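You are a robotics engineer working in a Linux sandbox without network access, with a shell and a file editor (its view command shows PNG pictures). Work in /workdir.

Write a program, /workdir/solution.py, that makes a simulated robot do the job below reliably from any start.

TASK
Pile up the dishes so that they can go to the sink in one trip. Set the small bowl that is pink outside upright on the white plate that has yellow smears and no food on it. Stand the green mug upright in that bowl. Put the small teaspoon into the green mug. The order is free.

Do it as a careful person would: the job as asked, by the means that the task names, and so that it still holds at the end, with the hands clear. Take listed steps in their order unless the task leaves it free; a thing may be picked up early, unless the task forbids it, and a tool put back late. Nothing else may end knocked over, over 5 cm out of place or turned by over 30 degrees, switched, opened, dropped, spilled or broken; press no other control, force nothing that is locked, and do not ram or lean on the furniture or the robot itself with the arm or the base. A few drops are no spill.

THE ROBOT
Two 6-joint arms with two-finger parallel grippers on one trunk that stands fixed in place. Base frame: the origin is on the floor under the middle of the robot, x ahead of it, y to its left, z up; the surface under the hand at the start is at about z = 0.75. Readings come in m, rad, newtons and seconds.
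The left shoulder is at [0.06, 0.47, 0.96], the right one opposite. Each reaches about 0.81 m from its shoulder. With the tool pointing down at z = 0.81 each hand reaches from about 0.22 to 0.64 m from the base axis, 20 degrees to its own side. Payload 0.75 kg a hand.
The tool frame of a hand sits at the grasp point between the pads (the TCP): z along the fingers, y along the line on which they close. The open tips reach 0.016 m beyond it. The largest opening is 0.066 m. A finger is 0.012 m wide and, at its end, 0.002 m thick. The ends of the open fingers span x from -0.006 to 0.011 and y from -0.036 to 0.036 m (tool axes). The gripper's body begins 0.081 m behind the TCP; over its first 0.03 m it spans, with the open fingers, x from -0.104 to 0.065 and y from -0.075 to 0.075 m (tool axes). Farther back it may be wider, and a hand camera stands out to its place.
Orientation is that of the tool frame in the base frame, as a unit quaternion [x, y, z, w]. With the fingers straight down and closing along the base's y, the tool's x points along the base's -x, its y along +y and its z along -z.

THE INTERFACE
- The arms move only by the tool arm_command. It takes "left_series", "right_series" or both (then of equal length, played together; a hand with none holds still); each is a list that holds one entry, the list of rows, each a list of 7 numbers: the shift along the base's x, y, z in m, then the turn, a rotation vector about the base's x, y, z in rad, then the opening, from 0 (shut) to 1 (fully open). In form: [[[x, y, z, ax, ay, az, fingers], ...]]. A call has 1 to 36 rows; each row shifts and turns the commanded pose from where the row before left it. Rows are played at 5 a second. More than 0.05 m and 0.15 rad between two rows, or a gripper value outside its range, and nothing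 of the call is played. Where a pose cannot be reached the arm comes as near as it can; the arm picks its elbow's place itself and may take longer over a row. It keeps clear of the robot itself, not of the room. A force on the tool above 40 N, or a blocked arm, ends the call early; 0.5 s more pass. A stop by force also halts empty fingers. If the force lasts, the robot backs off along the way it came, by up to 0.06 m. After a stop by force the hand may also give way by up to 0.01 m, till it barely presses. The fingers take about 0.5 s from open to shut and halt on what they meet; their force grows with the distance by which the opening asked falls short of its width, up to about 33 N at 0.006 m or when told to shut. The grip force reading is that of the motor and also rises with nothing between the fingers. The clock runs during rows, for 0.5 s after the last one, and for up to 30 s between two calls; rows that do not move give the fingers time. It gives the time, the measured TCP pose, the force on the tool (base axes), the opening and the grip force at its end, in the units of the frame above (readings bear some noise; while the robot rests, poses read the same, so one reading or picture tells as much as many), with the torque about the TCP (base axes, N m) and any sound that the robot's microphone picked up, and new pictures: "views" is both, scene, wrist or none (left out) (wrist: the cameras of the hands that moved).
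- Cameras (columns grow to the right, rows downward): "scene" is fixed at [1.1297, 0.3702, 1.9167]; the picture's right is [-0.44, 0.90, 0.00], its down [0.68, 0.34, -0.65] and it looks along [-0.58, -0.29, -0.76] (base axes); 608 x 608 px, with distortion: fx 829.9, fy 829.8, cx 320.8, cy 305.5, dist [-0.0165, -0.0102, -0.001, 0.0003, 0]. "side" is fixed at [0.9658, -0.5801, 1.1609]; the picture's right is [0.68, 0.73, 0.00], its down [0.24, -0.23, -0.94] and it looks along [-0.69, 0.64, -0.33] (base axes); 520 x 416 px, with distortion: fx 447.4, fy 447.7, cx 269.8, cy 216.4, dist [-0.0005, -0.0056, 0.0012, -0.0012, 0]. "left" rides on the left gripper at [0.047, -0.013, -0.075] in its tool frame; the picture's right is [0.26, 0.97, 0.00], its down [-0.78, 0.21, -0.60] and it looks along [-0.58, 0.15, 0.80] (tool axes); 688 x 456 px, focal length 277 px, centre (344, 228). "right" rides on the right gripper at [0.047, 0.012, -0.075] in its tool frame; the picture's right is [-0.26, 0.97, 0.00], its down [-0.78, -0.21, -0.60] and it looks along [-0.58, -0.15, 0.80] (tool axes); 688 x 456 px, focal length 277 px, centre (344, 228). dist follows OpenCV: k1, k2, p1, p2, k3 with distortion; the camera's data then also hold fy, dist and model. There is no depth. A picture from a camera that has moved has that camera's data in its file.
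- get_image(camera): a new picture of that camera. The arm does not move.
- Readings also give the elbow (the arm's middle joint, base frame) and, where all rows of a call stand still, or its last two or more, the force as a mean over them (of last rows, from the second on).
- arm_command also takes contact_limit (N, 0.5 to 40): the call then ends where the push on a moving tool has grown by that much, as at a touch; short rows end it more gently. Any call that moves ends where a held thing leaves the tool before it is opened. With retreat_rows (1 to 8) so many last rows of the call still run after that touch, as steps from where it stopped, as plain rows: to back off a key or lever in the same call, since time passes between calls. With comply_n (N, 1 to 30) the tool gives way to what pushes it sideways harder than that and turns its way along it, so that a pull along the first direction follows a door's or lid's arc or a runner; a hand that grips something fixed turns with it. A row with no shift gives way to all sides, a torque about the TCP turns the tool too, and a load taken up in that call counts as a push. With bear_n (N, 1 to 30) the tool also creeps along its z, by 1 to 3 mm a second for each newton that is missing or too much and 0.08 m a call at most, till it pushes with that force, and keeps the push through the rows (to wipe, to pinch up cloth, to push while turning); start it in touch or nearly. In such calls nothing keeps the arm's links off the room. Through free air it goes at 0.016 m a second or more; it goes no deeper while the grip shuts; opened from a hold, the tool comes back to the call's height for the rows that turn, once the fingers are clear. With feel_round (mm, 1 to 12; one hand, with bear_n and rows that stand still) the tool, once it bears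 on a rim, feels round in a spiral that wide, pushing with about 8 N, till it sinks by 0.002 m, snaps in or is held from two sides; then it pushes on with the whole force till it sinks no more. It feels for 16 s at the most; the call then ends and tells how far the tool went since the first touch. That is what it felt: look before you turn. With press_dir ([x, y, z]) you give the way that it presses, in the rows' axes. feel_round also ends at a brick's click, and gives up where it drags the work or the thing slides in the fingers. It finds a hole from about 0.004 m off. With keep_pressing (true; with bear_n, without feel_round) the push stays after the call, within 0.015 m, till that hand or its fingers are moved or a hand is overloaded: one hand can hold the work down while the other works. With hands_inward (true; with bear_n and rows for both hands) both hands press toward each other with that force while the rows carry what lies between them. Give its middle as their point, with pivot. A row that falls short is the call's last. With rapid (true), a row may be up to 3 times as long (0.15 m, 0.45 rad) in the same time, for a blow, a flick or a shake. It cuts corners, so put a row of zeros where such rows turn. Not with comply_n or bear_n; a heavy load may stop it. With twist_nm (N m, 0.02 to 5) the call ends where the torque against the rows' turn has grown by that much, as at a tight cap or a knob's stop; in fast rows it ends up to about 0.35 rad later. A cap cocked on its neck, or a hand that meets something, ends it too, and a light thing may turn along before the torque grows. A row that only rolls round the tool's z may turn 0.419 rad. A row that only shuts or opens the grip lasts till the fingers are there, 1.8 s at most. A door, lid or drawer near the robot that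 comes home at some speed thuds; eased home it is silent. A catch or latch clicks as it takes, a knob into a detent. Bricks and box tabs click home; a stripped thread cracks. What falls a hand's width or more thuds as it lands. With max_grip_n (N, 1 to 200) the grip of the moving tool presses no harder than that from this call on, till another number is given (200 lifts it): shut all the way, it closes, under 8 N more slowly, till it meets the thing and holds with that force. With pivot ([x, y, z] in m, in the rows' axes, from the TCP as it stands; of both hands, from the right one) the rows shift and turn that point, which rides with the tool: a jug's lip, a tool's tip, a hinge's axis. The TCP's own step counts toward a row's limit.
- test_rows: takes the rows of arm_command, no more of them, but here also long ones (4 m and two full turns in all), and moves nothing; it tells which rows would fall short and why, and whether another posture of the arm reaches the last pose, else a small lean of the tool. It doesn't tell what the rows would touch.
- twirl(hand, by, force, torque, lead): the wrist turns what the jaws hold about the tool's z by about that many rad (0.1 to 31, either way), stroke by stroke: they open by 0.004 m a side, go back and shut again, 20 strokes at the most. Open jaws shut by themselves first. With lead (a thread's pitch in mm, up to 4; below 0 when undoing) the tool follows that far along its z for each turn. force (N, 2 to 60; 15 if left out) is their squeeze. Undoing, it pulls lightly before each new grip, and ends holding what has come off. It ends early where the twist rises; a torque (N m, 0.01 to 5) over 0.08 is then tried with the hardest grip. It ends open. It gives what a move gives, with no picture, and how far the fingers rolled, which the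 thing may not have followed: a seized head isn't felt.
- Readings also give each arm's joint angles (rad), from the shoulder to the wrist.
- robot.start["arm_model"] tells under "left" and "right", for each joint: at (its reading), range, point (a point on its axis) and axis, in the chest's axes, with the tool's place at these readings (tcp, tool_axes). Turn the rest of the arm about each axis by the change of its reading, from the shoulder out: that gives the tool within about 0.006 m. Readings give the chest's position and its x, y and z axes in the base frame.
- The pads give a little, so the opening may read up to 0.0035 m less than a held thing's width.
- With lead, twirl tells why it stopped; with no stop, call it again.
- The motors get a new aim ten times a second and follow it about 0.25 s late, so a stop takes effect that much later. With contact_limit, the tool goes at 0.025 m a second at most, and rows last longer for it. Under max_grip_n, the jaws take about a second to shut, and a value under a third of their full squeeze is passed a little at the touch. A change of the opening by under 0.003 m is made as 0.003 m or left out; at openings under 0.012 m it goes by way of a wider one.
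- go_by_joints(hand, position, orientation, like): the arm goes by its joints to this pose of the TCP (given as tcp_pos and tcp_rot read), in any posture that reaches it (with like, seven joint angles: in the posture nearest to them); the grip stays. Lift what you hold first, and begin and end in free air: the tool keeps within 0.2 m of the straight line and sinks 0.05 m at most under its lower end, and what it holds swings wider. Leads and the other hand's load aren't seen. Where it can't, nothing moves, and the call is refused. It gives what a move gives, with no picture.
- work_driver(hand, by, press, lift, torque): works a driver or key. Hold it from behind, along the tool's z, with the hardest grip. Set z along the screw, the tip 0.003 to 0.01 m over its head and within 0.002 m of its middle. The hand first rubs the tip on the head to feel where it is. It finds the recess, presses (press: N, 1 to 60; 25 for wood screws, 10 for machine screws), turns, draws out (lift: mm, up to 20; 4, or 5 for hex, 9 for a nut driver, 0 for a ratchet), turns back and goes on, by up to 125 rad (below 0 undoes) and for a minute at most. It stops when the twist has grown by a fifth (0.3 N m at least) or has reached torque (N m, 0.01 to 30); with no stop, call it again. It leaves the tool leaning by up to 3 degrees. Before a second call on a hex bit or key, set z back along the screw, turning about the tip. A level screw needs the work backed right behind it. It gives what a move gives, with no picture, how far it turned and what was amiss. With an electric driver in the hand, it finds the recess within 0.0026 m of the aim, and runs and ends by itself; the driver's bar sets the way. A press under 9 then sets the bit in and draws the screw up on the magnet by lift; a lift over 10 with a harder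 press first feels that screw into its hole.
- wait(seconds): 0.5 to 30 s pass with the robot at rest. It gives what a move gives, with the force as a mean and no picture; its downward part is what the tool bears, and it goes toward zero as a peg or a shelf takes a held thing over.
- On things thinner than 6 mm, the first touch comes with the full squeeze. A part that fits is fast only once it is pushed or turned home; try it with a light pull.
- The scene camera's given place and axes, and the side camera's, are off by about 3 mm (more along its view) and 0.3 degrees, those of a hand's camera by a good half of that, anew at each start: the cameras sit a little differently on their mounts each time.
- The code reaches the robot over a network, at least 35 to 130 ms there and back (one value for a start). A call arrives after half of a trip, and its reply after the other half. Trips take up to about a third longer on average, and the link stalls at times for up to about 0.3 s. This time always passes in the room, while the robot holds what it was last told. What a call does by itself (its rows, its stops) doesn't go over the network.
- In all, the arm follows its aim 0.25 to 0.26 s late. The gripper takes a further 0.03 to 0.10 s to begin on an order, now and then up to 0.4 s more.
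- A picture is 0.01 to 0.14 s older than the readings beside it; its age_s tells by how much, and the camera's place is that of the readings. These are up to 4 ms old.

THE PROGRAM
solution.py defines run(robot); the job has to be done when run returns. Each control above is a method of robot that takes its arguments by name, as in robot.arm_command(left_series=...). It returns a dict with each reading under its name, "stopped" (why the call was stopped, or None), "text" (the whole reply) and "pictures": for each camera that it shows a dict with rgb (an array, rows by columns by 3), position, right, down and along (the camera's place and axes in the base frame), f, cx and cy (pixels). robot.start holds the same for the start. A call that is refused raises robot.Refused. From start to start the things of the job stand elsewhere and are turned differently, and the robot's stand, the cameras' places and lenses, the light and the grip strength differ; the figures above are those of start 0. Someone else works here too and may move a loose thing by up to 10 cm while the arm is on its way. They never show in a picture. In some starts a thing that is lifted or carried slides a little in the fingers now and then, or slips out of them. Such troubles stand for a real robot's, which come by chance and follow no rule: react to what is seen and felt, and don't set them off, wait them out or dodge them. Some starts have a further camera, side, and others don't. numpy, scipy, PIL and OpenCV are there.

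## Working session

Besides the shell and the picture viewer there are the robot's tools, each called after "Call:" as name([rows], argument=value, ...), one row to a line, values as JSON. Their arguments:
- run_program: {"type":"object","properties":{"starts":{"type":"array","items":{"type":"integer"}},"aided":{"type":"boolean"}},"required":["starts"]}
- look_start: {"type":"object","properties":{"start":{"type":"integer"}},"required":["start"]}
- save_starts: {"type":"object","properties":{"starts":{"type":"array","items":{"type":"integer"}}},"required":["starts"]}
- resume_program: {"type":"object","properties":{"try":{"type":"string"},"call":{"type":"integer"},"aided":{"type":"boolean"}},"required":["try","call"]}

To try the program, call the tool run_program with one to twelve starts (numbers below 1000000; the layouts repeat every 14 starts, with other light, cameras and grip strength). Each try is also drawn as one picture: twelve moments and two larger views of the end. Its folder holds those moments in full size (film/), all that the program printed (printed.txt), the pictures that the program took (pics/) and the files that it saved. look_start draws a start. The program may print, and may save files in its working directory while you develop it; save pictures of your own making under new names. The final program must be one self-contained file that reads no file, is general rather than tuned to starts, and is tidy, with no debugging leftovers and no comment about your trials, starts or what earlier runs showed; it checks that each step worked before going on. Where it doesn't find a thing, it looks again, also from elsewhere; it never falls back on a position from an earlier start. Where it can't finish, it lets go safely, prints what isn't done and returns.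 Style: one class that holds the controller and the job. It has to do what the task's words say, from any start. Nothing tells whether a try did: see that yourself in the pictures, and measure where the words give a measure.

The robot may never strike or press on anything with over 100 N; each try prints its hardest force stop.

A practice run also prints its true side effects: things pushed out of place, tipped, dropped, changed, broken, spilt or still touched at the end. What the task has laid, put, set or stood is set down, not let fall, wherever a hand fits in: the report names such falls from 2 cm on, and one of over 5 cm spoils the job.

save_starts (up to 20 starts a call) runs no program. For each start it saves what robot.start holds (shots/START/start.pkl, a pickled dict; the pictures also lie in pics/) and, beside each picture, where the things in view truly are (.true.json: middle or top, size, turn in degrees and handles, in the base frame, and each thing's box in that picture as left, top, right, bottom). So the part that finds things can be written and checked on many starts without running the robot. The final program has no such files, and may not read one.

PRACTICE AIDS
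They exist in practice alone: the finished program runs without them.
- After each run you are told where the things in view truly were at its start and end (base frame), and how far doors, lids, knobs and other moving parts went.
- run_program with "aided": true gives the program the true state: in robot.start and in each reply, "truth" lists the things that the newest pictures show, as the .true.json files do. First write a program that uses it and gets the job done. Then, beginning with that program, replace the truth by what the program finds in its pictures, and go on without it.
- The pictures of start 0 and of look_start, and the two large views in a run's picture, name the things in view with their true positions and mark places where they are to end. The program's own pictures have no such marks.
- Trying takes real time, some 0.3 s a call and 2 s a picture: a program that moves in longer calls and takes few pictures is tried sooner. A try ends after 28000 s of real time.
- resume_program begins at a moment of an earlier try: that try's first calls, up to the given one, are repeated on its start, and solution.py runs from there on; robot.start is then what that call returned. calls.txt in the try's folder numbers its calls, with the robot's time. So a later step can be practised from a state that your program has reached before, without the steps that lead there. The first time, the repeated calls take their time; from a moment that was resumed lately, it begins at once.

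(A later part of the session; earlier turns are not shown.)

```bash
cd /workdir && sed -n 420,700p src/d_job.py; cat src/z_dev.py
```

```text
            raise RuntimeError(f'no hand can bring the {name} to the {SUPPORT[name]}')
        return best

    # ---- handling

    def approach(self, name, aside):
        """Bring open fingers just above a thing, following the thing if it has been moved."""
        for _ in range(4):
            plan, planned = self.plan(name, aside), self.things[name]
            hand = plan.hand
            self.park(HANDS[hand == 'left'])
            if name == 'spoon' and plan.direct:
                # Shut fingers will hide the mug, so the hand is checked against it now.
                self.opening[hand] = 1.0
                tool = shifted(plan.goal @ plan.hold, 0.13 * UP)
                camera_up = tool @ pose(rotation=about('z', np.pi * (tool[2, 0] < 0)))
                self.swing(hand, camera_up if strain(self.solve(hand, camera_up)) < 1.2 else tool)
                self.look(hand)
            self.opening[hand] = OPEN_GAP[name] / FULL_GAP
            self.swing(hand, shifted(standing_off(planned @ plan.take), 0.015 * UP))
            for _ in range(4):
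                self.sight(hand, name)
                if apart(self.things[name], planned) > 0.03 or np.linalg.norm(turn_between(self.things[name], planned)) > 0.3:
                    break
                above, tool = raised(self.things[name] @ plan.take, HOVER[name]), self.tool(hand)
                if np.linalg.norm((above - tool)[:3, 3]) < 0.012 and np.linalg.norm(turn_between(above, tool)) < 0.1:
                    return plan
                self.glide(hand, above, tolerance=0.005)
        raise RuntimeError(f'the {name} does not stay in its place')

    def sight(self, hand, name, height_known=False):
        """Make sure of a thing's place, as the hand's own camera sees it."""
        if name == 'spoon':
            view = behind(self.snap(hand), self.standing(), 4)
            spreads = (0.014, 0.012, 0.002 if height_known else 0.006, 0.06, 0.05, 0.07)
            spoon = fitted_spoon(view, levelled(self.things[name]), spreads)
            if spoon is not None:
                self.things[name] = spoon
                return
            self.false_spoons.append(self.spoon_found)
        elif name in self.look(hand).anywhere:
            return
        raise RuntimeError(f'the {name} is not where it was')

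    def reach(self, name, plan):
        """Bring the open fingers round a thing. For the spoon they feel for the table."""
        hand = plan.hand
        for _ in range(3):
            grasp = self.things[name] @ plan.take
            self.glide(hand, raised(grasp, 0.018 if name == 'spoon' else 0.04), tolerance=0.004)
            if name == 'spoon':
                self.land(hand, grasp[2, 3], 0.02)
                lowest = placed(self.tool(hand), TIPS * (1, self.gap[hand], 1))[:, 2].min()
                self.error[hand] = self.error[hand] + np.r_[(TABLE - lowest) * UP, 0.0, 0.0, 0.0]
            else:
                self.glide(hand, grasp, 0.01)
            self.sight(hand, name, height_known=True)
            tool = self.tool(hand)
            miss = (self.things[name] @ plan.take - tool)[:3, 3]
            if np.linalg.norm(miss) < 0.012 and abs(miss @ tool[:3, 1]) < 0.007:
                return
            self.glide(hand, raised(tool, HOVER[name]), tolerance=0.02)
            if np.linalg.norm(miss) > 0.04:
                break
        raise RuntimeError(f'the fingers do not get round the {name}')

    def pick(self, name, plan):
        hand = plan.hand
        self.reach(name, plan)
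        # For the flat spoon the fingertips have to stay on the table as they shut.
        self.set_gap(hand, 0.0, (name == 'spoon') * (0.003 + abs(self.tool(hand)[2, 1]) * self.gap[hand] / 2))
        if not HOLDING_GAP < self.gap[hand] < WIDEST_HOLD[name]:
            raise RuntimeError(f'the fingers did not shut on the {name} as they should')
        # The pads centre and align the thing; within their plane it stays as it lay.
        tool = self.tool(hand)
        off = np.linalg.inv(tool) @ self.things[name] @ plan.take
        off = nudged(np.eye(4), np.r_[off[:3, 3], turn_between(np.eye(4), off)] * (1, 0, 1, 0, 1, 0))
        self.held = SimpleNamespace(hand=hand, name=name, pose=off @ np.linalg.inv(plan.hold), overlap=overlap(name, plan.hold),
                                    origin=self.things[name] @ plan.take @ np.linalg.inv(plan.hold))
        self.glide(hand, shifted(tool, 0.025 * UP), 0.01, 0.01)
        self.check_hold()

    def check_hold(self):
        """Look at the held thing, which may have slid in the fingers."""
        held = self.held
        if self.gap[held.hand] < HOLDING_GAP:
            raise RuntimeError(f'the {held.name} has slipped out of the fingers')
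        seen = self.look(held.hand)
        tool = self.tool(held.hand)
        frame = tool @ held.pose
        if held.name == 'spoon' and frame[2, 0] < -0.5 and clearance(placed(frame, SPOON[-1:]), self.obstacles()) > 0.005:
            if (swung := swung_spoon(seen.scene, self.backdrop, tool, frame)) is not None:
                held.pose = np.linalg.inv(tool) @ swung
        self.things[held.name] = tool @ held.pose
        return seen

    def held_badly(self):
        """Whether the spoon has rolled onto its edge, or a dish has slid down to the fingertips."""
        held = self.held
        if held.name == 'spoon':
            return self.gap[held.hand] < ROLLED_GAP
        return overlap(held.name, np.linalg.inv(held.pose)) < min(held.overlap - 0.008, 0.014)

    def carry(self, goals, height):
        """Bring the held thing to a height above the best of these poses, and give that pose's index."""
        hand, name, hold = self.held.hand, self.held.name, np.linalg.inv(self.held.pose)
        costs, joints = self.hold_costs(hand, name, goals, hold[None], 1.15)
        costs = costs[:, 0] + 0.3 * np.square(joints[:, 0] - self.joints[hand])[:, 3:].sum(1)
        for best in [index for index in np.argsort(costs) if costs[index] < np.inf]:
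            above = shifted(goals[best], height * UP)
            if name == 'spoon':
                self.swing(hand, above @ hold)
            elif (path := self.route(hand, name, hold, self.things[name], above)) is not None:
                self.follow(hand, path, 0.02)
            else:
                continue
            self.settle(hand, above @ hold)
            return best
        raise RuntimeError(f'the {name} cannot be carried to its place')

    def deliver(self, spot=None):
        """Carry the held thing to its support, or else to a spot on the table, and set it down."""
        hand, name = self.held.hand, self.held.name
        support = SUPPORT[name] if spot is None else None

        def goals():
            return resting_poses(name, self.things[support]) if support else spot[None]

        hover = ROUND[support].height - ROUND[support].floor + 0.025 if support else 0.025
        best = self.carry(goals(), hover + 0.04 * (support == 'mug'))
        for _ in range(4):
            seen = self.check_hold()
            if support and support not in seen.anywhere:
                raise RuntimeError(f'the {support} is not where it was')
            if support == 'mug' and self.held_badly():
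                raise RuntimeError('the spoon has rolled in the fingers')
            goal = goals()[best]
            if apart(self.things[name], goal) > 0.02 or np.linalg.norm(turn_between(self.things[name], goal)) > 0.25:
                best = self.carry(goals(), hover)
            elif apart(self.things[name], goal) > 0.006 or self.things[name][2, 3] > goal[2, 3] + hover + 0.02:
                self.glide(hand, shifted(goal, hover * UP) @ np.linalg.inv(self.held.pose))
            else:
                break
        else:
            raise RuntimeError(f'the {name} does not come to rest above its place')
        self.glide(hand, shifted(goal, 0.022 * UP) @ np.linalg.inv(self.held.pose), 0.012)
        self.check_hold()
        if apart(goals()[best], goal) > 0.015:
            raise RuntimeError(f'the {support} has moved')
        goal = goals()[best] @ np.linalg.inv(self.held.pose)
        self.glide(hand, shifted(goal, 0.01 * UP), 0.008)
        self.land(hand, goal[2, 3], 0.0)
        self.let_go(hand)
        self.spoon_put |= support == 'mug'

    def let_go(self, hand):
        if self.held:
            self.things[self.held.name] = self.tool(hand) @ self.held.pose
        self.held = None
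        self.set_gap(hand, min(max(self.gap[hand] + 0.023, 0.03), FULL_GAP))
        self.glide(hand, raised(self.tool(hand), 0.05), 0.012, 0.02)

    def back_off(self):
        """After a trouble: put down what is still held, and draw the hand away."""
        for hand in HANDS:
            if np.abs(self.joints[hand] - PARKED).max() < 0.1:
                continue
            with suppress(RuntimeError, self.robot.Refused):
                self.send(hand, np.zeros((2, 6)))
                if self.held and self.gap[hand] > HOLDING_GAP:
                    self.glide(hand, shifted(self.tool(hand), 0.03 * UP), tolerance=0.02)
                    self.check_hold()
                    self.deliver(self.held.origin)
                    continue
            with suppress(RuntimeError, self.robot.Refused):
                if self.held and self.gap[hand] > HOLDING_GAP:
                    tool = self.tool(hand)
                    lowest = placed(tool @ self.held.pose, underside(self.held.name))[:, 2].min()
                    self.land(hand, tool[2, 3] - lowest + TABLE, 0.0)
            with suppress(RuntimeError, self.robot.Refused):
                self.let_go(hand)

    # ---- the steps

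    def vantage(self, target, distance):
        """Look down on a point with the camera of whichever hand gets there best."""
        yaw, tilt = grid(circle(24), np.radians([10, 20, 30, 40])).T
        tools = pose(target + distance * UP, about('z', yaw) @ about('y', np.pi + tilt)) @ pose(-CAMERA)
        room = clearance(placed(tools, np.r_[BODY, FINGERS]), self.obstacles())
        joints = {hand: self.solve(hand, tools) for hand in HANDS}
        costs = {hand: strain(angles) + 0.1 * stretch(angles) + (tilt - 0.45) ** 2 + 9 * (room < 0.04)
                 for hand, angles in joints.items()}
        hand = min(HANDS, key=lambda hand: costs[hand].min())
        if costs[hand].min() > 1.3:
            return None
        self.park(HANDS[hand == 'left'])
        self.opening[hand] = 1.0
        self.swing(hand, tools[costs[hand].argmin()])
        return self.look(hand)

    def search(self, name):
        """Look for a thing from above, with the hands' cameras."""
        for target in on_level(((0.33, 0.6), (-0.3, 0.31)), 0.2):
            seen = self.vantage(target[:3, 3], 0.32)
            area = around(target, 0.22)
            if seen and (self.note_spoon(seen.wrist, area) if name == 'spoon' else self.relocate(seen.wrist, name, area, 0.3)):
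                if name != 'spoon':
                    self.rest_on_support(seen.wrist, name)
                return
        self.false_spoons = []
        self.vain_searches += 1
        raise RuntimeError(f'the {name} was not found')

    def sits(self, name):
        """Whether the bowl or the mug stands upright amid its support."""
        return (self.stacked(name) and apart(self.things[name], self.things[SUPPORT[name]]) < 0.022
                and tilt_of(self.things[name]) < 10 + 2 * self.reseatings)

    def undone(self):
        """The things that are not in their places yet, in the order in which they are to be moved."""
        self.survey()
        for name in ('plate', 'bowl', 'mug'):
            if name not in self.things:
                self.search(name)
        spoon_in_doubt = self.spoon_put or 'spoon' not in self.things
        for distance, aside in ((0.16, 0.0), (0.15, 0.025), (0.15, -0.025)):
            if self.sits('bowl') and self.stacked('mug') and (spoon_in_doubt or not self.sits('mug')):
                seen = self.vantage(self.things['mug'][:3, 3] + (0.0, aside, ROUND['mug'].height), distance)
                if spoon_in_doubt:
                    spoon = seen and spoon_in_mug(seen.wrist, self.things['mug'])
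                    self.spoon_put, spoon_in_doubt = spoon is not None, spoon is None
                    if self.spoon_put:
                        self.things['spoon'] = spoon
        left = [name for name in ('bowl', 'mug') if not self.sits(name)]
        return left + ['spoon'] * bool(left or not self.spoon_put)

    def move(self, name):
        """Bring a thing to its place, or a step nearer to it."""
        aside = name == 'bowl' and self.stacked('mug')
        if aside:
            name = 'mug'
        if name not in self.things:
            self.search(name)
        plan = self.approach(name, aside)
        if name == 'mug' and self.stacked(name):
            self.reseatings += 1
            if self.spoon_put:
                del self.things['spoon']
        self.pick(name, plan)
        if self.held_badly() and self.held.origin[2, 3] < TABLE + 0.01 and (plan.direct or name != 'spoon'):
            self.deliver(self.held.origin)
        else:
            self.deliver(None if plan.direct else plan.goal)

    def run(self):
        left = list(SUPPORT)
        for moves_left in range(MOST_MOVES, -1, -1):
            try:
                left = self.undone()
                if not left or not moves_left:
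                    break
                self.move(left[0])
            except (RuntimeError, self.robot.Refused) as trouble:
                print('Trouble:', trouble)
                self.back_off()
                if self.vain_searches == 2:
                    break
        for hand in HANDS:
            with suppress(RuntimeError, self.robot.Refused):
                self.park(hand)
        for name in left:
            print(f'Not done: the {name} was not seen in its place {"on" if name == "bowl" else "in"} the {SUPPORT[name]}.')


def run(robot):
    DishPiler(robot).run()


# ---- dev tail
import copy as _copy, pickle as _pickle, traceback as _tb, time as _time
np.set_printoptions(precision=3, suppress=True, linewidth=200)
_NM = {'curry plate': 'plate', 'small bowl': 'bowl', 'mug': 'mug', 'teaspoon': 'spoon'}


class _Spy:
    def __init__(s, robot):
        s.r = robot; s.start = robot.start; s.Refused = robot.Refused; s.n = 0; s.log = []; s.truth = {}; s.inhand = None; s.last = robot.start
        s.keep('start', {}, robot.start)

    def keep(s, name, kw, rep):
        small = {k: v for k, v in rep.items() if k != 'pictures'}
        small['pictures'] = {c: {k: v for k, v in p.items() if k != 'rgb'} for c, p in (rep.get('pictures') or {}).items()}
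        s.log.append((s.n, name, kw, small)); s.last = rep if "clock" in rep else s.last
        T = rep.get('truth')
        if isinstance(T, dict): T = T.get('things')
        for t in T or []:
            if t['name'] in _NM and not (t['name'] == 'mug' and abs(t['yaw'] - 110) < 0.2 and t['centre'][0] > 0.6): s.truth[_NM[t['name']]] = t
        if rep.get('stopped'): print(s.n, 'STOPPED', rep['stopped'][:70])
        job = getattr(s, 'job', None) if 'job' in vars(s) else None
        if job and job.held and 'clock' in rep and job.held.name in s.truth:
            h, t = job.held.hand, s.truth[job.held.name]
            job.take_readings(rep); tool = job.tool(h)
            c = (np.array(t['centre']) - tool[:3, 3]) @ tool[:3, :3] * 1000
            now = np.r_[c, job.gap[h] * 4000]
            if s.inhand is None or s.inhand[0] is not job.held: s.inhand = (job.held, now)
            if np.abs(now - s.inhand[1]).max() > 7: print(s.n, 'SLIDE', job.held.name, np.round(now - s.inhand[1])[:3], 'g%.4f T%d z%.3f' % (job.gap[h], t['tilt'], t['centre'][2]))
            s.inhand = (job.held, now)

    def __getattr__(s, name):
        def call(**kw):
            s.n += 1
            rep = getattr(s.r, name)(**kw); s.keep(name, kw, rep); return rep
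        return call


class _Dev(DishPiler):
    snaps = []

    def state(self):
        return _copy.deepcopy({k: v for k, v in vars(self).items() if k not in ('robot', 'plan', 'backdrop')})

    def show(self, tag):
        out = []
        for n, f in self.things.items():
            t = self.robot.truth.get(n)
            held = self.held and self.held.name == n
            if held or tag == 'SURVEY' or n == getattr(self, 'now', None):
                s = '%s%s (%.3f %.3f %.3f t%.0f)' % (n[0], '*' if held else '', *f[:3, 3], tilt_of(f))
                if t:
                    c = placed(f, np.array([{'plate': (0, 0, .014), 'bowl': (0, 0, .031), 'mug': (.019, 0, .0475), 'spoon': (0, 0, .007)}[n]]))[0]
                    s += '[%.0f %.0f %.0f T%d]' % (*(1000 * (c - t['centre'])), t['tilt'])
                out.append(s)
        print(self.robot.n, '%.0fs' % self.robot.last['clock'], tag, ' '.join(out))

    def look(self, hand):
        before, n = self.state(), self.robot.n
        seen = super().look(hand)
        if self.held: self.things[self.held.name] = self.tool(hand) @ self.held.pose
        self.snaps.append(('look', hand, n, before, self.state(), dict(self.robot.truth)))
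        self.show('look %s S:%s W:%s e%s r%s g%.4f' % (hand[0], ''.join(sorted(x[0] for x in seen.anywhere)), ''.join(sorted(x[0] for x in seen.in_wrist)),
                  np.round(self.error[hand][:3] * 1000).astype(int).tolist(), np.round(np.degrees(self.error[hand][3:]), 1).tolist(), self.gap[hand]))
        return seen

    def survey(self):
        for hand in HANDS:
            self.park(hand)
        before, n = self.state(), self.robot.n
        out = super().survey()
        self.snaps.append(('survey', None, n, before, self.state(), dict(self.robot.truth)))
        self.show('SURVEY')
        return out

    def sight(self, hand, name, height_known=False):
        before, n = self.state(), self.robot.n
        try:
            super().sight(hand, name, height_known)
        finally:
            if name == 'spoon':
                self.snaps.append(('sight', hand, n, before, self.state(), dict(self.robot.truth)))
                self.show('sight z%.3f' % self.tool(hand)[2, 3])

    def undone(self):
        out = super().undone(); print('UNDONE', out); return out

    def plan(self, name, aside=False):
        p = super().plan(name, aside); self.now = name
        print('PLAN', name, p.hand, '%.2f' % p.cost, 'direct' if p.direct else 'relay', 'elbow %.2f' % self.solve(p.hand, self.things[name] @ p.take)[2], 'tilt %.0f %.0f' % (180 - tilt_of(self.things[name] @ p.hold), 180 - tilt_of(p.goal @ p.hold)), 'along %.0f skew %.0f' % (1000 * placed(p.hold, 0.016 * UP[None])[0, 0], np.degrees(turn_between(p.hold, p.take)[2])) if name == 'spoon' else '')
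        return p

    def land(self, hand, expected, beyond):
        n = self.robot.n
        out = super().land(hand, expected, beyond)
        print(self.robot.n, 'land', np.round([1000 * (e[3][hand + '_tcp_pos'][2] + self.error[hand][2] - expected) for e in self.robot.log if e[0] >= n and 'clock' in e[3]], 1))
        return out

    def settle(self, hand, goal, tolerance=0.003):
        n = self.robot.n; e0 = np.linalg.norm(goal[:3, 3] - self.tool(hand)[:3, 3])
        super().settle(hand, goal, tolerance)
        self.snaps.append(('settle', e0, self.robot.n - n, np.linalg.norm(goal[:3, 3] - self.tool(hand)[:3, 3]), tolerance))


_Job = _Dev


def run(robot):
    spy = _Spy(robot); t0 = _time.time()
    try:
        spy.job = _Job(spy); spy.job.run()
    except Exception:
        print(_tb.format_exc()[-900:])
    print(' ' * 2000); print('TILTS', {k[0]: v['tilt'] for k, v in spy.truth.items()})
    print('END calls', spy.n, 'clock', spy.last['clock'], 'cpu %.0f' % _time.process_time())
    _pickle.dump((spy.log, _Dev.snaps), open('log.pkl', 'wb'))
```

```bash
cd /workdir && cat src/c_arms.py; cat show.sh; ./show.sh 016_start66 | head -150
```

```text
# ---------------------------------------------------------------------- arms

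SHOULDER = {'left': np.array([0.06, 0.47, 0.96]), 'right': np.array([0.06, -0.47, 0.96])}
UPPER_ARM, FOREARM, HAND, FULL_GAP = np.array([0.0595, 0.0, 0.3]), 0.3, 0.2, 0.066
CAMERA = np.array([0.047, 0.0, -0.075])
PARKED = np.array([0.0, -0.55, 1.95, 0.0, 1.74, 0.0])


def forward(hand, joints):
    """Tool poses from the angles of waist, shoulder, elbow, forearm, wrist and hand."""
    waist, shoulder, elbow, roll, wrist, spin = np.moveaxis(joints, -1, 0)
    forearm = about('z', waist) @ about('y', shoulder + elbow)
    tool = forearm @ about('z', roll) @ about('y', wrist) @ about('z', spin)
    return pose(SHOULDER[hand] + about('z', waist) @ about('y', shoulder) @ UPPER_ARM
                + FOREARM * forearm[..., 2] + HAND * tool[..., 2], tool)


def inverse(hand, tools):
    """Joint angles for tool poses, with the elbow up and the wrist bent down."""
    x, y, z = np.moveaxis(tools[..., :3, 3] - HAND * tools[..., :3, 2] - SHOULDER[hand], -1, 0)
    upper = np.linalg.norm(UPPER_ARM)
    span = np.clip(np.sqrt(x * x + y * y + z * z), 0.05, upper + FOREARM - 0.001)
    waist, slope = np.arctan2(y, x), np.arctan2(np.hypot(x, y), z)
    shoulder = (slope - np.arccos((upper ** 2 + span ** 2 - FOREARM ** 2) / (2 * upper * span))
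                - np.arctan2(UPPER_ARM[0], UPPER_ARM[2]))
    forearm = slope + np.arccos((FOREARM ** 2 + span ** 2 - upper ** 2) / (2 * FOREARM * span))
    rest = np.swapaxes(about('z', waist) @ about('y', forearm), -1, -2) @ tools[..., :3, :3]
    return np.stack([waist, shoulder, forearm - shoulder, np.arctan2(rest[..., 1, 2], rest[..., 0, 2]),
                     np.arccos(np.clip(rest[..., 2, 2], -1, 1)), np.arctan2(rest[..., 2, 1], -rest[..., 2, 0])], -1)


def wrist_reach(joints):
    """Level distance of the wrist from the shoulder."""
    shoulder, elbow = joints[..., 1], joints[..., 2]
    return UPPER_ARM[0] * np.cos(shoulder) + UPPER_ARM[2] * np.sin(shoulder) + FOREARM * np.sin(shoulder + elbow)


def strain(joints):
    """How near postures come to the arm's limits: 0 is easy, 1 is the most to be planned for."""
    waist, shoulder, elbow, roll, wrist, spin = np.moveaxis(joints, -1, 0)
    measures = ((np.abs(waist), 1.3, 1.7), (shoulder, 1.05, 1.18), (elbow, 0.8, 0.42), (np.abs(roll), 2.0, 2.7),
                (wrist, 0.6, 0.28), (wrist, 1.85, 2.05), (np.abs(spin), 2.3, 2.8), (wrist_reach(joints), 0.24, 0.17))
    return np.max([(value - easy) / (most - easy) for value, easy, most in measures], 0).clip(0)


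def stretch(joints):
    """0 for a bent arm, 1 and more for one so straight that it is clumsy and its friction reads as a large force."""
    return np.maximum(1.0 - joints[..., 2], 0.0) / 0.4


def lead(joints, sliding):
    """How far the motors' aim lies beyond the joints, against sag and against
    friction in the way (-1 to 1) in which each joint last slid."""
    reach = wrist_reach(joints)
    beyond = np.array([0.004, 0.002, 0.005, 0.003, 0.003, 0.003]) * sliding
    beyond[..., 1] += reach * (0.028 * sliding[..., 1] - 0.05)
    return beyond


def paced(hand, path, speed):
    """A joint path cut into steps of up to `speed` metres that begin and end gently."""
    steps = np.maximum(np.linalg.norm(np.diff(forward(hand, path)[:, :3, 3], axis=0), axis=1),
                       0.25 * np.abs(np.diff(path, axis=0)).max(1))
    way = np.r_[0.0, np.cumsum(steps * (1 + stretch(path[1:]) ** 2))]
    time = np.linspace(0, 1, int(1.5 * way[-1] / speed) + 3)
    return np.stack([np.interp(way[-1] * time ** 2 * (3 - 2 * time), way, joint) for joint in path.T], -1)


def straight(start, goal, count=12):
    """Poses on the straight way from one pose to another."""
    change = np.r_[goal[:3, 3] - start[:3, 3], turn_between(start, goal)]
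    return nudged(start, np.linspace(0, 1, count)[:, None] * change)


# ------------------------------------------------------------ room and grasps

# The hand as points of the tool frame: its body with camera and wrist, and its fingers.
BODY = np.r_[grid(np.linspace(-0.104, 0.065, 5), np.linspace(-0.075, 0.075, 5), [-0.081]),
             grid((-0.104, 0.075), (-0.075, 0.075), [-0.115]), grid([0.06], (-0.03, 0.03), [-0.062]),
             grid((-0.05, 0.05), (-0.05, 0.05), [-0.2])]
FINGERS = np.r_[grid((-0.007, 0.007), (-0.025, 0.025), [0.016]), grid((-0.013, 0.013), (-0.036, 0.036), [-0.02]),
                grid((-0.02, 0.02), (-0.05, 0.05), [-0.055])]
TIPS = grid((-0.004, 0.004), (-0.5, 0.5), [0.016])
# Obstacles are upright cylinders: x, y, radius and height of the top.
TABLE_TOP = np.array([[0.0, 0.0, 9.0, TABLE]])
MAST = np.array([[0.0, 0.0, 0.07, 2.0]])
SUPPORT = {'bowl': 'plate', 'mug': 'bowl', 'spoon': 'mug'}
# The mug's handle reaches over the bowl's rim, so the mug stands off the bowl's middle.
MUG_SEAT = pose((-0.01, 0.0, 0.0))
MOST_MOVES = 12
HOLDING_GAP, ROLLED_GAP = 0.0007, 0.003
WIDEST_HOLD = {'bowl': 0.018, 'mug': 0.018, 'spoon': 0.034}
HOVER = {'bowl': 0.05, 'mug': 0.05, 'spoon': 0.028}
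SLIDE = {'bowl': 0.005, 'mug': 0.011}
OPEN_GAP = {'bowl': 0.05, 'mug': 0.042, 'spoon': 0.042}


def cylinders(name, frame):
    """A thing as obstacles."""
    if name == 'spoon':
        parts = np.array([[along, 0.0, 0.014, 0.012] for along in (-0.06, -0.03, 0.0, 0.03, 0.058)])
    else:
        parts = np.array([[0.0, 0.0, ROUND[name].height, ROUND[name].radius]] + [[0.06, 0.0, 0.088, 0.018]] * (name == 'mug'))
    tops = placed(frame, parts[:, :3])
    return np.c_[tops[:, :2], parts[:, 3], tops[:, 2]]


def underside(name):
    """Points of a thing that meet an obstacle first."""
    if name == 'spoon':
        return spoon_points(SPOON[:, 0], (-1, 1))
    wall = wall_points(name, 14)[0].reshape(14, -1, 3)[:, ::3].reshape(-1, 3)
    return np.r_[wall, np.insert(HANDLE[3:], 1, 0.0, axis=1)] if name == 'mug' else wall


def gaps(points, obstacles):
    """How far points lie beside and above each obstacle."""
    beside = np.hypot(points[..., None, 0] - obstacles[:, 0], points[..., None, 1] - obstacles[:, 1]) - obstacles[:, 2]
    return beside, points[..., None, 2] - obstacles[:, 3]


def clearance(points, obstacles):
    return np.maximum(*gaps(points, obstacles)).min((-2, -1))


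def rise_over(points, obstacles, margin):
    """How far each set of points has to rise to clear the obstacles by a margin."""
    beside, above = gaps(points, obstacles)
    return np.where(beside < margin, margin - above, 0.0).max((-2, -1)).clip(0)


def ramped(rises, positions, slope=1.5):
    """Rises along a way, begun and ended early enough to be taken at a slope."""
    way = np.r_[0.0, np.cumsum(np.linalg.norm(np.diff(positions, axis=0), axis=1))]
    return (rises - slope * np.abs(way[:, None] - way)).max(1)


def grasps(name):
    """Ways to pinch a thing: tool poses in its frame before and after the fingers shut, and what each costs."""
    down = pose(rotation=about('y', np.pi))
    if name == 'spoon':
        # The light spoon turns into line with pads that come at it askew.
        along, skew, pitch, flip = grid((-0.054, -0.042, -0.028, -0.005, 0.045), np.radians(np.arange(-45, 46, 15)),
                                        np.radians(np.arange(-45, 46, 9)), (0.0, np.pi)).T
        pinch = pose(along[:, None] * (1, 0, 0) + 0.002 * UP)
        tools = pose(rotation=about('y', pitch) @ about('z', flip)) @ down @ pose((0.0, 0.0, -0.016))
        place = np.interp(along, (-0.054, -0.042, -0.028, -0.005, 0.045), (1.0, 0.0, 0.6, 1.0, 5.0))
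        risks = (pitch / 0.8) ** 2 + (skew / 0.55) ** 2 * np.where(along > 0.02, 4, 1) + place
        return pinch @ pose(rotation=about('z', skew)) @ tools, pinch @ tools, risks
    slants = np.radians([10, 20, 30, 35, 40, 45, 50, 54])
    side, pitch, flip = grid(circle(24) if name == 'bowl' else circle(24)[4:-3], np.r_[0, slants, -slants], (0.0, np.pi)).T
    # The more the fingers slant along the curved wall, the less deep they can lie flat on it.
    lean, deepest = (np.radians(20), 0.014) if name == 'bowl' else (0.0, 0.02)
    depth = np.minimum(deepest, np.interp(np.degrees(np.abs(pitch)), (25, 40, 50, 55), (0.02, 0.013, 0.007, 0.005)))
    rim = pose((ROUND[name].radius - 0.002, 0.0, ROUND[name].height), about('y', lean) @ about('z', np.pi / 2))
    tools = pose(rotation=about('z', side)) @ rim @ pose(-depth[:, None] * UP, about('y', pitch) @ about('z', flip)) @ down
    return tools, tools, (pitch / 0.7) ** 2 + (pitch / 0.7) ** 8


def overlap(name, hold):
    """How far the fingertips reach down over a dish's rim."""
    return ROUND[name].height - placed(hold, TIPS * (1, 0, 1))[:, 2].mean() if name in ROUND else 0.0


def raised(tools, distance):
    """Tool poses moved upward within the plane between the pads."""
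    closing = tools[..., :3, 1]
    return shifted(tools, distance * unit(UP - closing * closing[..., 2:]))


def standing_off(tools):
    """Where the hand stands to look at what it is about to take or has let go."""
    return shifted(raised(tools, 0.03), -0.04 * tools[..., :3, 2])


def resting_poses(name, support):
    """The poses in which a thing may be left on or in its support."""
    turns = pose(support[:3, 3] + ROUND[SUPPORT[name]].floor * support[:3, 2], about('z', circle(24)))
    if name != 'spoon':
        return turns @ MUG_SEAT if name == 'mug' else turns
    leans = np.radians([-18, 18])
    head_down = pose(np.c_[0.016 * np.sign(leans), 0 * leans, 0 * leans], about('y', np.pi / 2 - leans))
    return (turns[:, None] @ head_down @ pose(-SPOON[-1] * (1, 0, 1))).reshape(-1, 4, 4)
#!/bin/sh
# show.sh RUN FROM WIDTH : compact printed log
f=$(ls -d /workdir/runs/$1*|head -1)/printed.txt
tail -n +${2:-1} $f | grep -v '^    ' | sed -E 's/ p \([^)]*\)(\[[^]]*\])?//; s/0\.([0-9]{3})/.\1/g; s/ e\[[^]]*\] r\[[^]]*\]//; s/ look//' | cut -c1-${3:-150}
3 7s SURVEY m (.527 -.213 .750 t0)[3 -1 1 T0] b (.280 -.033 .750 t0)[2 0 0 T0] s (.618 -.245 .750 t0)[2 -0 0 T0]
UNDONE ['bowl', 'mug', 'spoon']
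PLAN bowl right 0.01 direct elbow 1.40 tilt 20 20 
6 14s r S:bmp W:b g.0500 b (.279 -.032 .750 t0)[1 1 -0 T0]
9 17s r S:bmp W:b g.0500 b (.279 -.032 .750 t0)[1 1 -0 T0]
13 21s r S:bmp W:b g.0500 b (.278 -.032 .750 t0)[0 1 -0 T0]
18 26s r S:bmp W:b g.0097 b* (.273 -.035 .771 t1)[2 2 -5 T3]
19 SLIDE bowl [-2.  8.  0.] g.0097 T5 z.849
22 33s r S:mp W:p g.0097 b* (.342 -.292 .808 t4)[1 1 -5 T5]
23 SLIDE bowl [ 3. -9. -2.] g.0097 T2 z.840
25 35s r S:bmp W:bp g.0097 b* (.343 -.303 .805 t1)[1 1 -4 T2]
28 37s r S:bmp W:bp g.0097 b* (.346 -.302 .780 t1)[1 1 -2 T2]
32 land [11.2  6.7  2.9 -0.4]
36 49s SURVEY m (.527 -.213 .750 t0)[3 -1 1 T0] b (.344 -.304 .755 t0)[3 1 -0 T0] s (.619 -.245 .750 t0)[3 -0 0 T0]
UNDONE ['mug', 'spoon']
PLAN mug right 1.11 direct elbow 1.45 tilt 0 0 
39 54s r S:bmp W:bmp g.0422 m (.526 -.214 .750 t0)[2 -2 1 T0]
42 57s r S:bmp W:bmp g.0422 m (.526 -.213 .750 t0)[2 -1 1 T0]
47 62s r S:bmp W:bmp g.0422 m (.527 -.213 .750 t0)[3 -1 1 T0]
52 67s r S:bmp W:bmp g.0044 m* (.522 -.211 .776 t2)[0 -3 1 T0]
56 73s r S:bmp W:bmp g.0044 m* (.345 -.290 .845 t2)[1 0 2 T3]
59 76s r S:bmp W:bmp g.0044 m* (.346 -.295 .795 t1)[-1 1 1 T3]
64 land [10.7  7.1  3.   1.3 -1.2]
68 91s SURVEY m (.350 -.294 .774 t6)[-1 -1 0 T10] b (.348 -.302 .755 t0)[3 1 -0 T0] s (.619 -.245 .750 t0)[3 -0 0 T0]
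UNDONE ['spoon']
PLAN spoon right 1.64 direct elbow 1.03 tilt 9 63 along -42 skew -30
71 96s r S:bmp W:bmp g.0655 s (.619 -.245 .750 t0)[3 -0 0 T0]
73 102s sight z.852 s (.620 -.251 .752 t1)[4 -6 2 T0]
75 104s sight z.797 s (.619 -.250 .749 t2)[3 -6 -1 T0]
82 land [17.7 14.7 11.   4.8  4.6  4.2  4.3]
83 112s sight z.767 s (.618 -.251 .748 t1)[2 -6 -2 T0]
87 115s r S:bp W: g.0080 s* (.640 -.256 .764 t2)[3 -10 -1 T150]
91 124s r S:bmp W:bmp g.0080 s* (.342 -.292 1.003 t72)[5 -4 5 T108]
95 128s r S:bmp W:bmp g.0080 s* (.356 -.308 .956 t72)[4 -2 4 T108]
98 132s r S:bmp W: g.0080 s* (.356 -.307 .869 t72)[4 -2 2 T108]
102 land [10.3  6.8  2.7 -1.3]
106 146s SURVEY m (.352 -.295 .773 t13)[-3 0 -1 T17] b (.348 -.302 .755 t0)[3 1 -0 T0]
109 150s r S:bmp W:bmp g.0659 
112 153s r S:bmp W:bmp g.0659 s (.327 -.313 .844 t63)[7 4 10 T110]
115 156s r S:bmp W:bmp g.0659 s (.327 -.313 .844 t63)[7 4 10 T110]
UNDONE ['mug', 'spoon']
PLAN mug right 3.15 direct elbow 2.17 tilt 10 10 
118 160s r S:bmp W:bmp g.0420 m (.351 -.298 .775 t12)[-2 -1 3 T17]
121 162s r S:bmp W:bmp g.0420 m (.354 -.290 .775 t14)[-0 3 0 T17]
126 168s r S:bmp W:bp g.0420 m (.344 -.294 .772 t9)[8 -1 -2 T17]
135 180s r S:mp W:p g.0420 m (.323 -.297 .779 t25)[17 21 1 T53]
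141 188s r S:bmp W:bmp g.0420 m (.293 -.324 .785 t45)[-1 10 3 T53]
Trouble: the fingers do not get round the mug
147 199s SURVEY m (.290 -.329 .786 t47)[-2 6 2 T53] b (.317 -.318 .755 t0)[2 1 -0 T0]
UNDONE ['bowl', 'mug', 'spoon']
PLAN mug right 5.76 relay elbow 1.74 tilt 46 10 
150 206s r S:bmp W:bmp g.0420 m (.289 -.330 .789 t48)[0 6 2 T53]
153 208s r S:bmp W:bmp g.0420 m (.294 -.332 .787 t47)[5 6 0 T53]
Traceback (most recent call last):
  File "solution.py", line 1626, in run
  File "solution.py", line 1500, in run
  File "solution.py", line 1486, in move
KeyError: 'spoon'

TILTS {'b': 0, 'p': 0, 'm': 53, 's': 110}
END calls 153 clock 208.2 cpu 24
```

```bash
cd /workdir && cat dev_k6.py; python dev_k6.py 16; cat dev_k5.py; python dev_k5.py 14
```

```text
from dev_view import *
for d in sorted(glob.glob('runs/*/log.pkl')):
    tag=d.split('/')[1]
    if int(tag[:3])<int(sys.argv[1]): continue
    R=Run(tag)
    L=[s for s in R.looks if s[0]=='look' and s[4]['held'] and s[4]['held'].name=='spoon' and s[5]['spoon']['tilt']>50 and 0.85<s[5]['spoon']['centre'][2]<0.9]
    if not L: continue
    sn=L[-1]; n0=sn[2]; hand=sn[1]; j=R.job(sn[4]); seq=[]
    for n,name,kw,rep in R.log:
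        if n0<n<=n0+14 and name=='arm_command' and hand+'_series' in kw:
            T=rep['truth']; T=T['things'] if isinstance(T,dict) else T
            m=[t for t in T if t['name']=='mug' and t['centre'][2]>0.81]; s=[t for t in T if t['name']=='teaspoon']
            rows=np.array(kw[hand+'_series'][0])
            if m and s: seq.append((np.ptp(rows[:,6])>0.05,np.array(rep[hand+'_tcp_pos']),m[0],s[0],rep))
    k=[i for i,x in enumerate(seq) if x[0]]
    if not k: continue
    a,b=seq[k[0]-1],seq[k[0]]
    j.take_readings(a[4]); t=j.tool(hand)
    axis=np.array(a[2]['centre'])-0.019*heading(np.radians(a[2]['yaw']))
    off=(np.array(a[3]['centre'])-axis); lean=unit(-(t@j.held.pose)[:3,0]*(1,1,0)); side=np.cross(UP,lean)
    print(tag[2:],'mT %d->%2d'%(a[2]['tilt'],b[2]['tilt']),'foot %.0f->%.0f'%tuple(1000*(x[3]['foot_top_z'][0]-0.77) for x in (a,b)),'sT %d->%d'%(a[3]['tilt'],b[3]['tilt']),'spoon ctr lean/side %3.0f %3.0f'%(1000*off@lean,1000*off@side),'tool d',np.round(1000*(b[1]-a[1]),1),'tooltilt %.0f'%(180-tilt_of(t)),'tip z %.0f'%(1000*(placed(t,0.016*UP[None])[0,2]-0.868)),'fwd.lean %.1f'%(unit(t[:3,2]*(1,1,0))@lean))
6_start47 mT 10->10 foot 5->1 sT 75->59 spoon ctr lean/side   5   6 tool d [ 0.9 -0.3 -1.5] tooltilt 56 tip z 18 fwd.lean 1.0
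6_start54 mT 5-> 5 foot 7->7 sT 62->62 spoon ctr lean/side  20   3 tool d [-0.1  0.   0.2] tooltilt 35 tip z 9 fwd.lean 1.0
6_start64 mT 6-> 6 foot 24->6 sT 74->65 spoon ctr lean/side   8   8 tool d [ 0.3  0.  -1.8] tooltilt 84 tip z 22 fwd.lean 1.0
6_start66 mT 10->17 foot 6->-1 sT 107->110 spoon ctr lean/side   7   0 tool d [ 0.4  0.4 -1.1] tooltilt 62 tip z 18 fwd.lean 1.0
6_start68 mT 9-> 9 foot 11->5 sT 73->67 spoon ctr lean/side  12  -4 tool d [ 0.1  0.1 -0.1] tooltilt 47 tip z 21 fwd.lean 1.0
6_start70 mT 4-> 4 foot 10->7 sT 74->62 spoon ctr lean/side   5   9 tool d [ 0.1 -0.1 -2.6] tooltilt 72 tip z 16 fwd.lean 1.0
6_start72 mT 3-> 4 foot 10->6 sT 77->68 spoon ctr lean/side  14  11 tool d [-0.2 -0.5 -1.4] tooltilt 71 tip z 14 fwd.lean 1.0
6_start74 mT 11->11 foot 4->-1 sT 77->69 spoon ctr lean/side   2  -7 tool d [ 0.2  0.4 -0.7] tooltilt 64 tip z 11 fwd.lean 1.0
6_start75 mT 6-> 6 foot 8->6 sT 72->61 spoon ctr lean/side   7   6 tool d [-0.2  0.  -2. ] tooltilt 49 tip z 13 fwd.lean 1.0
6_start76 mT 3-> 9 foot 9->5 sT 70->58 spoon ctr lean/side   3 -11 tool d [-0.2 -2.1 -3.2] tooltilt 63 tip z 18 fwd.lean 1.0
6_start77 mT 3-> 3 foot 7->6 sT 79->69 spoon ctr lean/side  12   1 tool d [-0.1 -0.1 -3.3] tooltilt 43 tip z 15 fwd.lean 1.0
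6_start82 mT 2-> 2 foot 7->7 sT 75->71 spoon ctr lean/side  20   2 tool d [-0.5 -0.7  0.1] tooltilt 35 tip z 21 fwd.lean 1.0
from dev_view import *
# mug truth over the last spoon delivery
for d in sorted(glob.glob('runs/01[4-9]*/log.pkl')+glob.glob('runs/0[2-9]*/log.pkl')):
    tag=d.split('/')[1]
    if int(tag[:3])<int(sys.argv[1]): continue
    R=Run(tag)
    L=[s for s in R.looks if s[0]=='look' and s[4]['held'] and s[4]['held'].name=='spoon' and s[5]['spoon']['tilt']>50 and 0.85<s[5]['spoon']['centre'][2]<0.9]
    if not L: continue
    sn=L[-1]; n0=sn[2]; out=[]
    for n,name,kw,rep in R.log:
        if n0-2<=n<=n0+12 and rep.get('truth'):
            T=rep['truth']; T=T['things'] if isinstance(T,dict) else T
            m=[t for t in T if t['name']=='mug' and t['centre'][2]>0.81]
            k='L' if name=='get_image' else 'o' if np.ptp(np.array(list(kw.values())[0][0])[:,6])>0.05 else ''
            if m and k!='L': out.append('%s%d'%(k,m[0]['tilt']))
    j=R.job(sn[4]); s=j.things['spoon']; m=j.things['mug']; lean=-s[:3,0]
    hy=np.radians(sn[5]['mug']['yaw']); rel=(np.degrees(np.arctan2(lean[1],lean[0])-hy)+180)%360-180
    print(tag,'lean vs handle %4.0f'%rel,'sT',sn[5]['spoon']['tilt'],' '.join(out))
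014_start42 lean vs handle  -16 sT 74 4 4 4 4 2 2 2 o2 2 2
014_start43 lean vs handle -146 sT 76 1 1 1 1 1 1 1 o1 1 1
014_start45 lean vs handle  -76 sT 75 2 2 2 2 2 2 2 o2 2 2 2
014_start46 lean vs handle  100 sT 75 2 2 2 2 2 o2 2 2 2
014_start48 lean vs handle   99 sT 74 1 1 1 1 1 o1 1 1 1
014_start49 lean vs handle  117 sT 73 4 4 4 4 4 o4 4 4 4
014_start50 lean vs handle  107 sT 71 2 2 2 2 2 o2 2 2 2
014_start51 lean vs handle -120 sT 74 5 5 5 5 5 o5 5 5 5
014_start52 lean vs handle   38 sT 76 4 4 4 4 4 o4 4 4 4
014_start53 lean vs handle  -32 sT 72 3 3 3 3 4 o4 4 4 4
015_start44 lean vs handle -134 sT 72 3 3 3 3 3 o3 3 3 3
015_start55 lean vs handle  126 sT 78 5 5 5 5 5 o5 5 5 5 5
015_start56 lean vs handle  167 sT 75 4 4 4 4 4 4 o4 4 4 4 4
015_start57 lean vs handle -108 sT 77 5 5 5 5 5 5 5 o5 5 5 5
015_start58 lean vs handle   36 sT 75 6 6 6 6 6 o16 16 16 16
015_start59 lean vs handle  -92 sT 76 2 2 2 2 2 o2 2 2 2
015_start60 lean vs handle  -97 sT 85 3 3 3 3 3 2 2 o8 8 8
015_start61 lean vs handle  147 sT 74 3 3 3 3 3 o3 3 3 3
015_start62 lean vs handle  101 sT 75 4 4 4 4 4 o11 11 11 11
015_start63 lean vs handle   87 sT 72 3 3 3 2 2 2 o10 10 10 10
016_start47 lean vs handle  125 sT 74 10 10 10 10 10 10 o10 10 10 10
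016_start54 lean vs handle -139 sT 76 5 4 4 4 4 5 5 o5 5 5
016_start64 lean vs handle   57 sT 74 6 6 6 6 6 o6 6 6 6
016_start66 lean vs handle   24 sT 108 10 10 10 10 10 o17 17 17 17
016_start68 lean vs handle -159 sT 73 9 9 9 9 9 o9 9 9 9
016_start70 lean vs handle  -34 sT 74 4 4 4 4 4 o4 4 4 4
016_start72 lean vs handle   51 sT 77 3 3 3 3 3 o4 4 4 4
016_start74 lean vs handle  117 sT 77 4 4 4 4 4 11 o11 11 11 11
016_start75 lean vs handle  179 sT 72 6 6 6 6 6 o6 6 6 6
016_start76 lean vs handle   73 sT 71 7 7 7 7 7 7 7 5 4 3 o9 9 9
016_start77 lean vs handle  147 sT 79 3 3 3 3 3 o3 3 3 3
016_start82 lean vs handle -148 sT 77 1 1 1 1 1 1 2 o2 2 2 2
```

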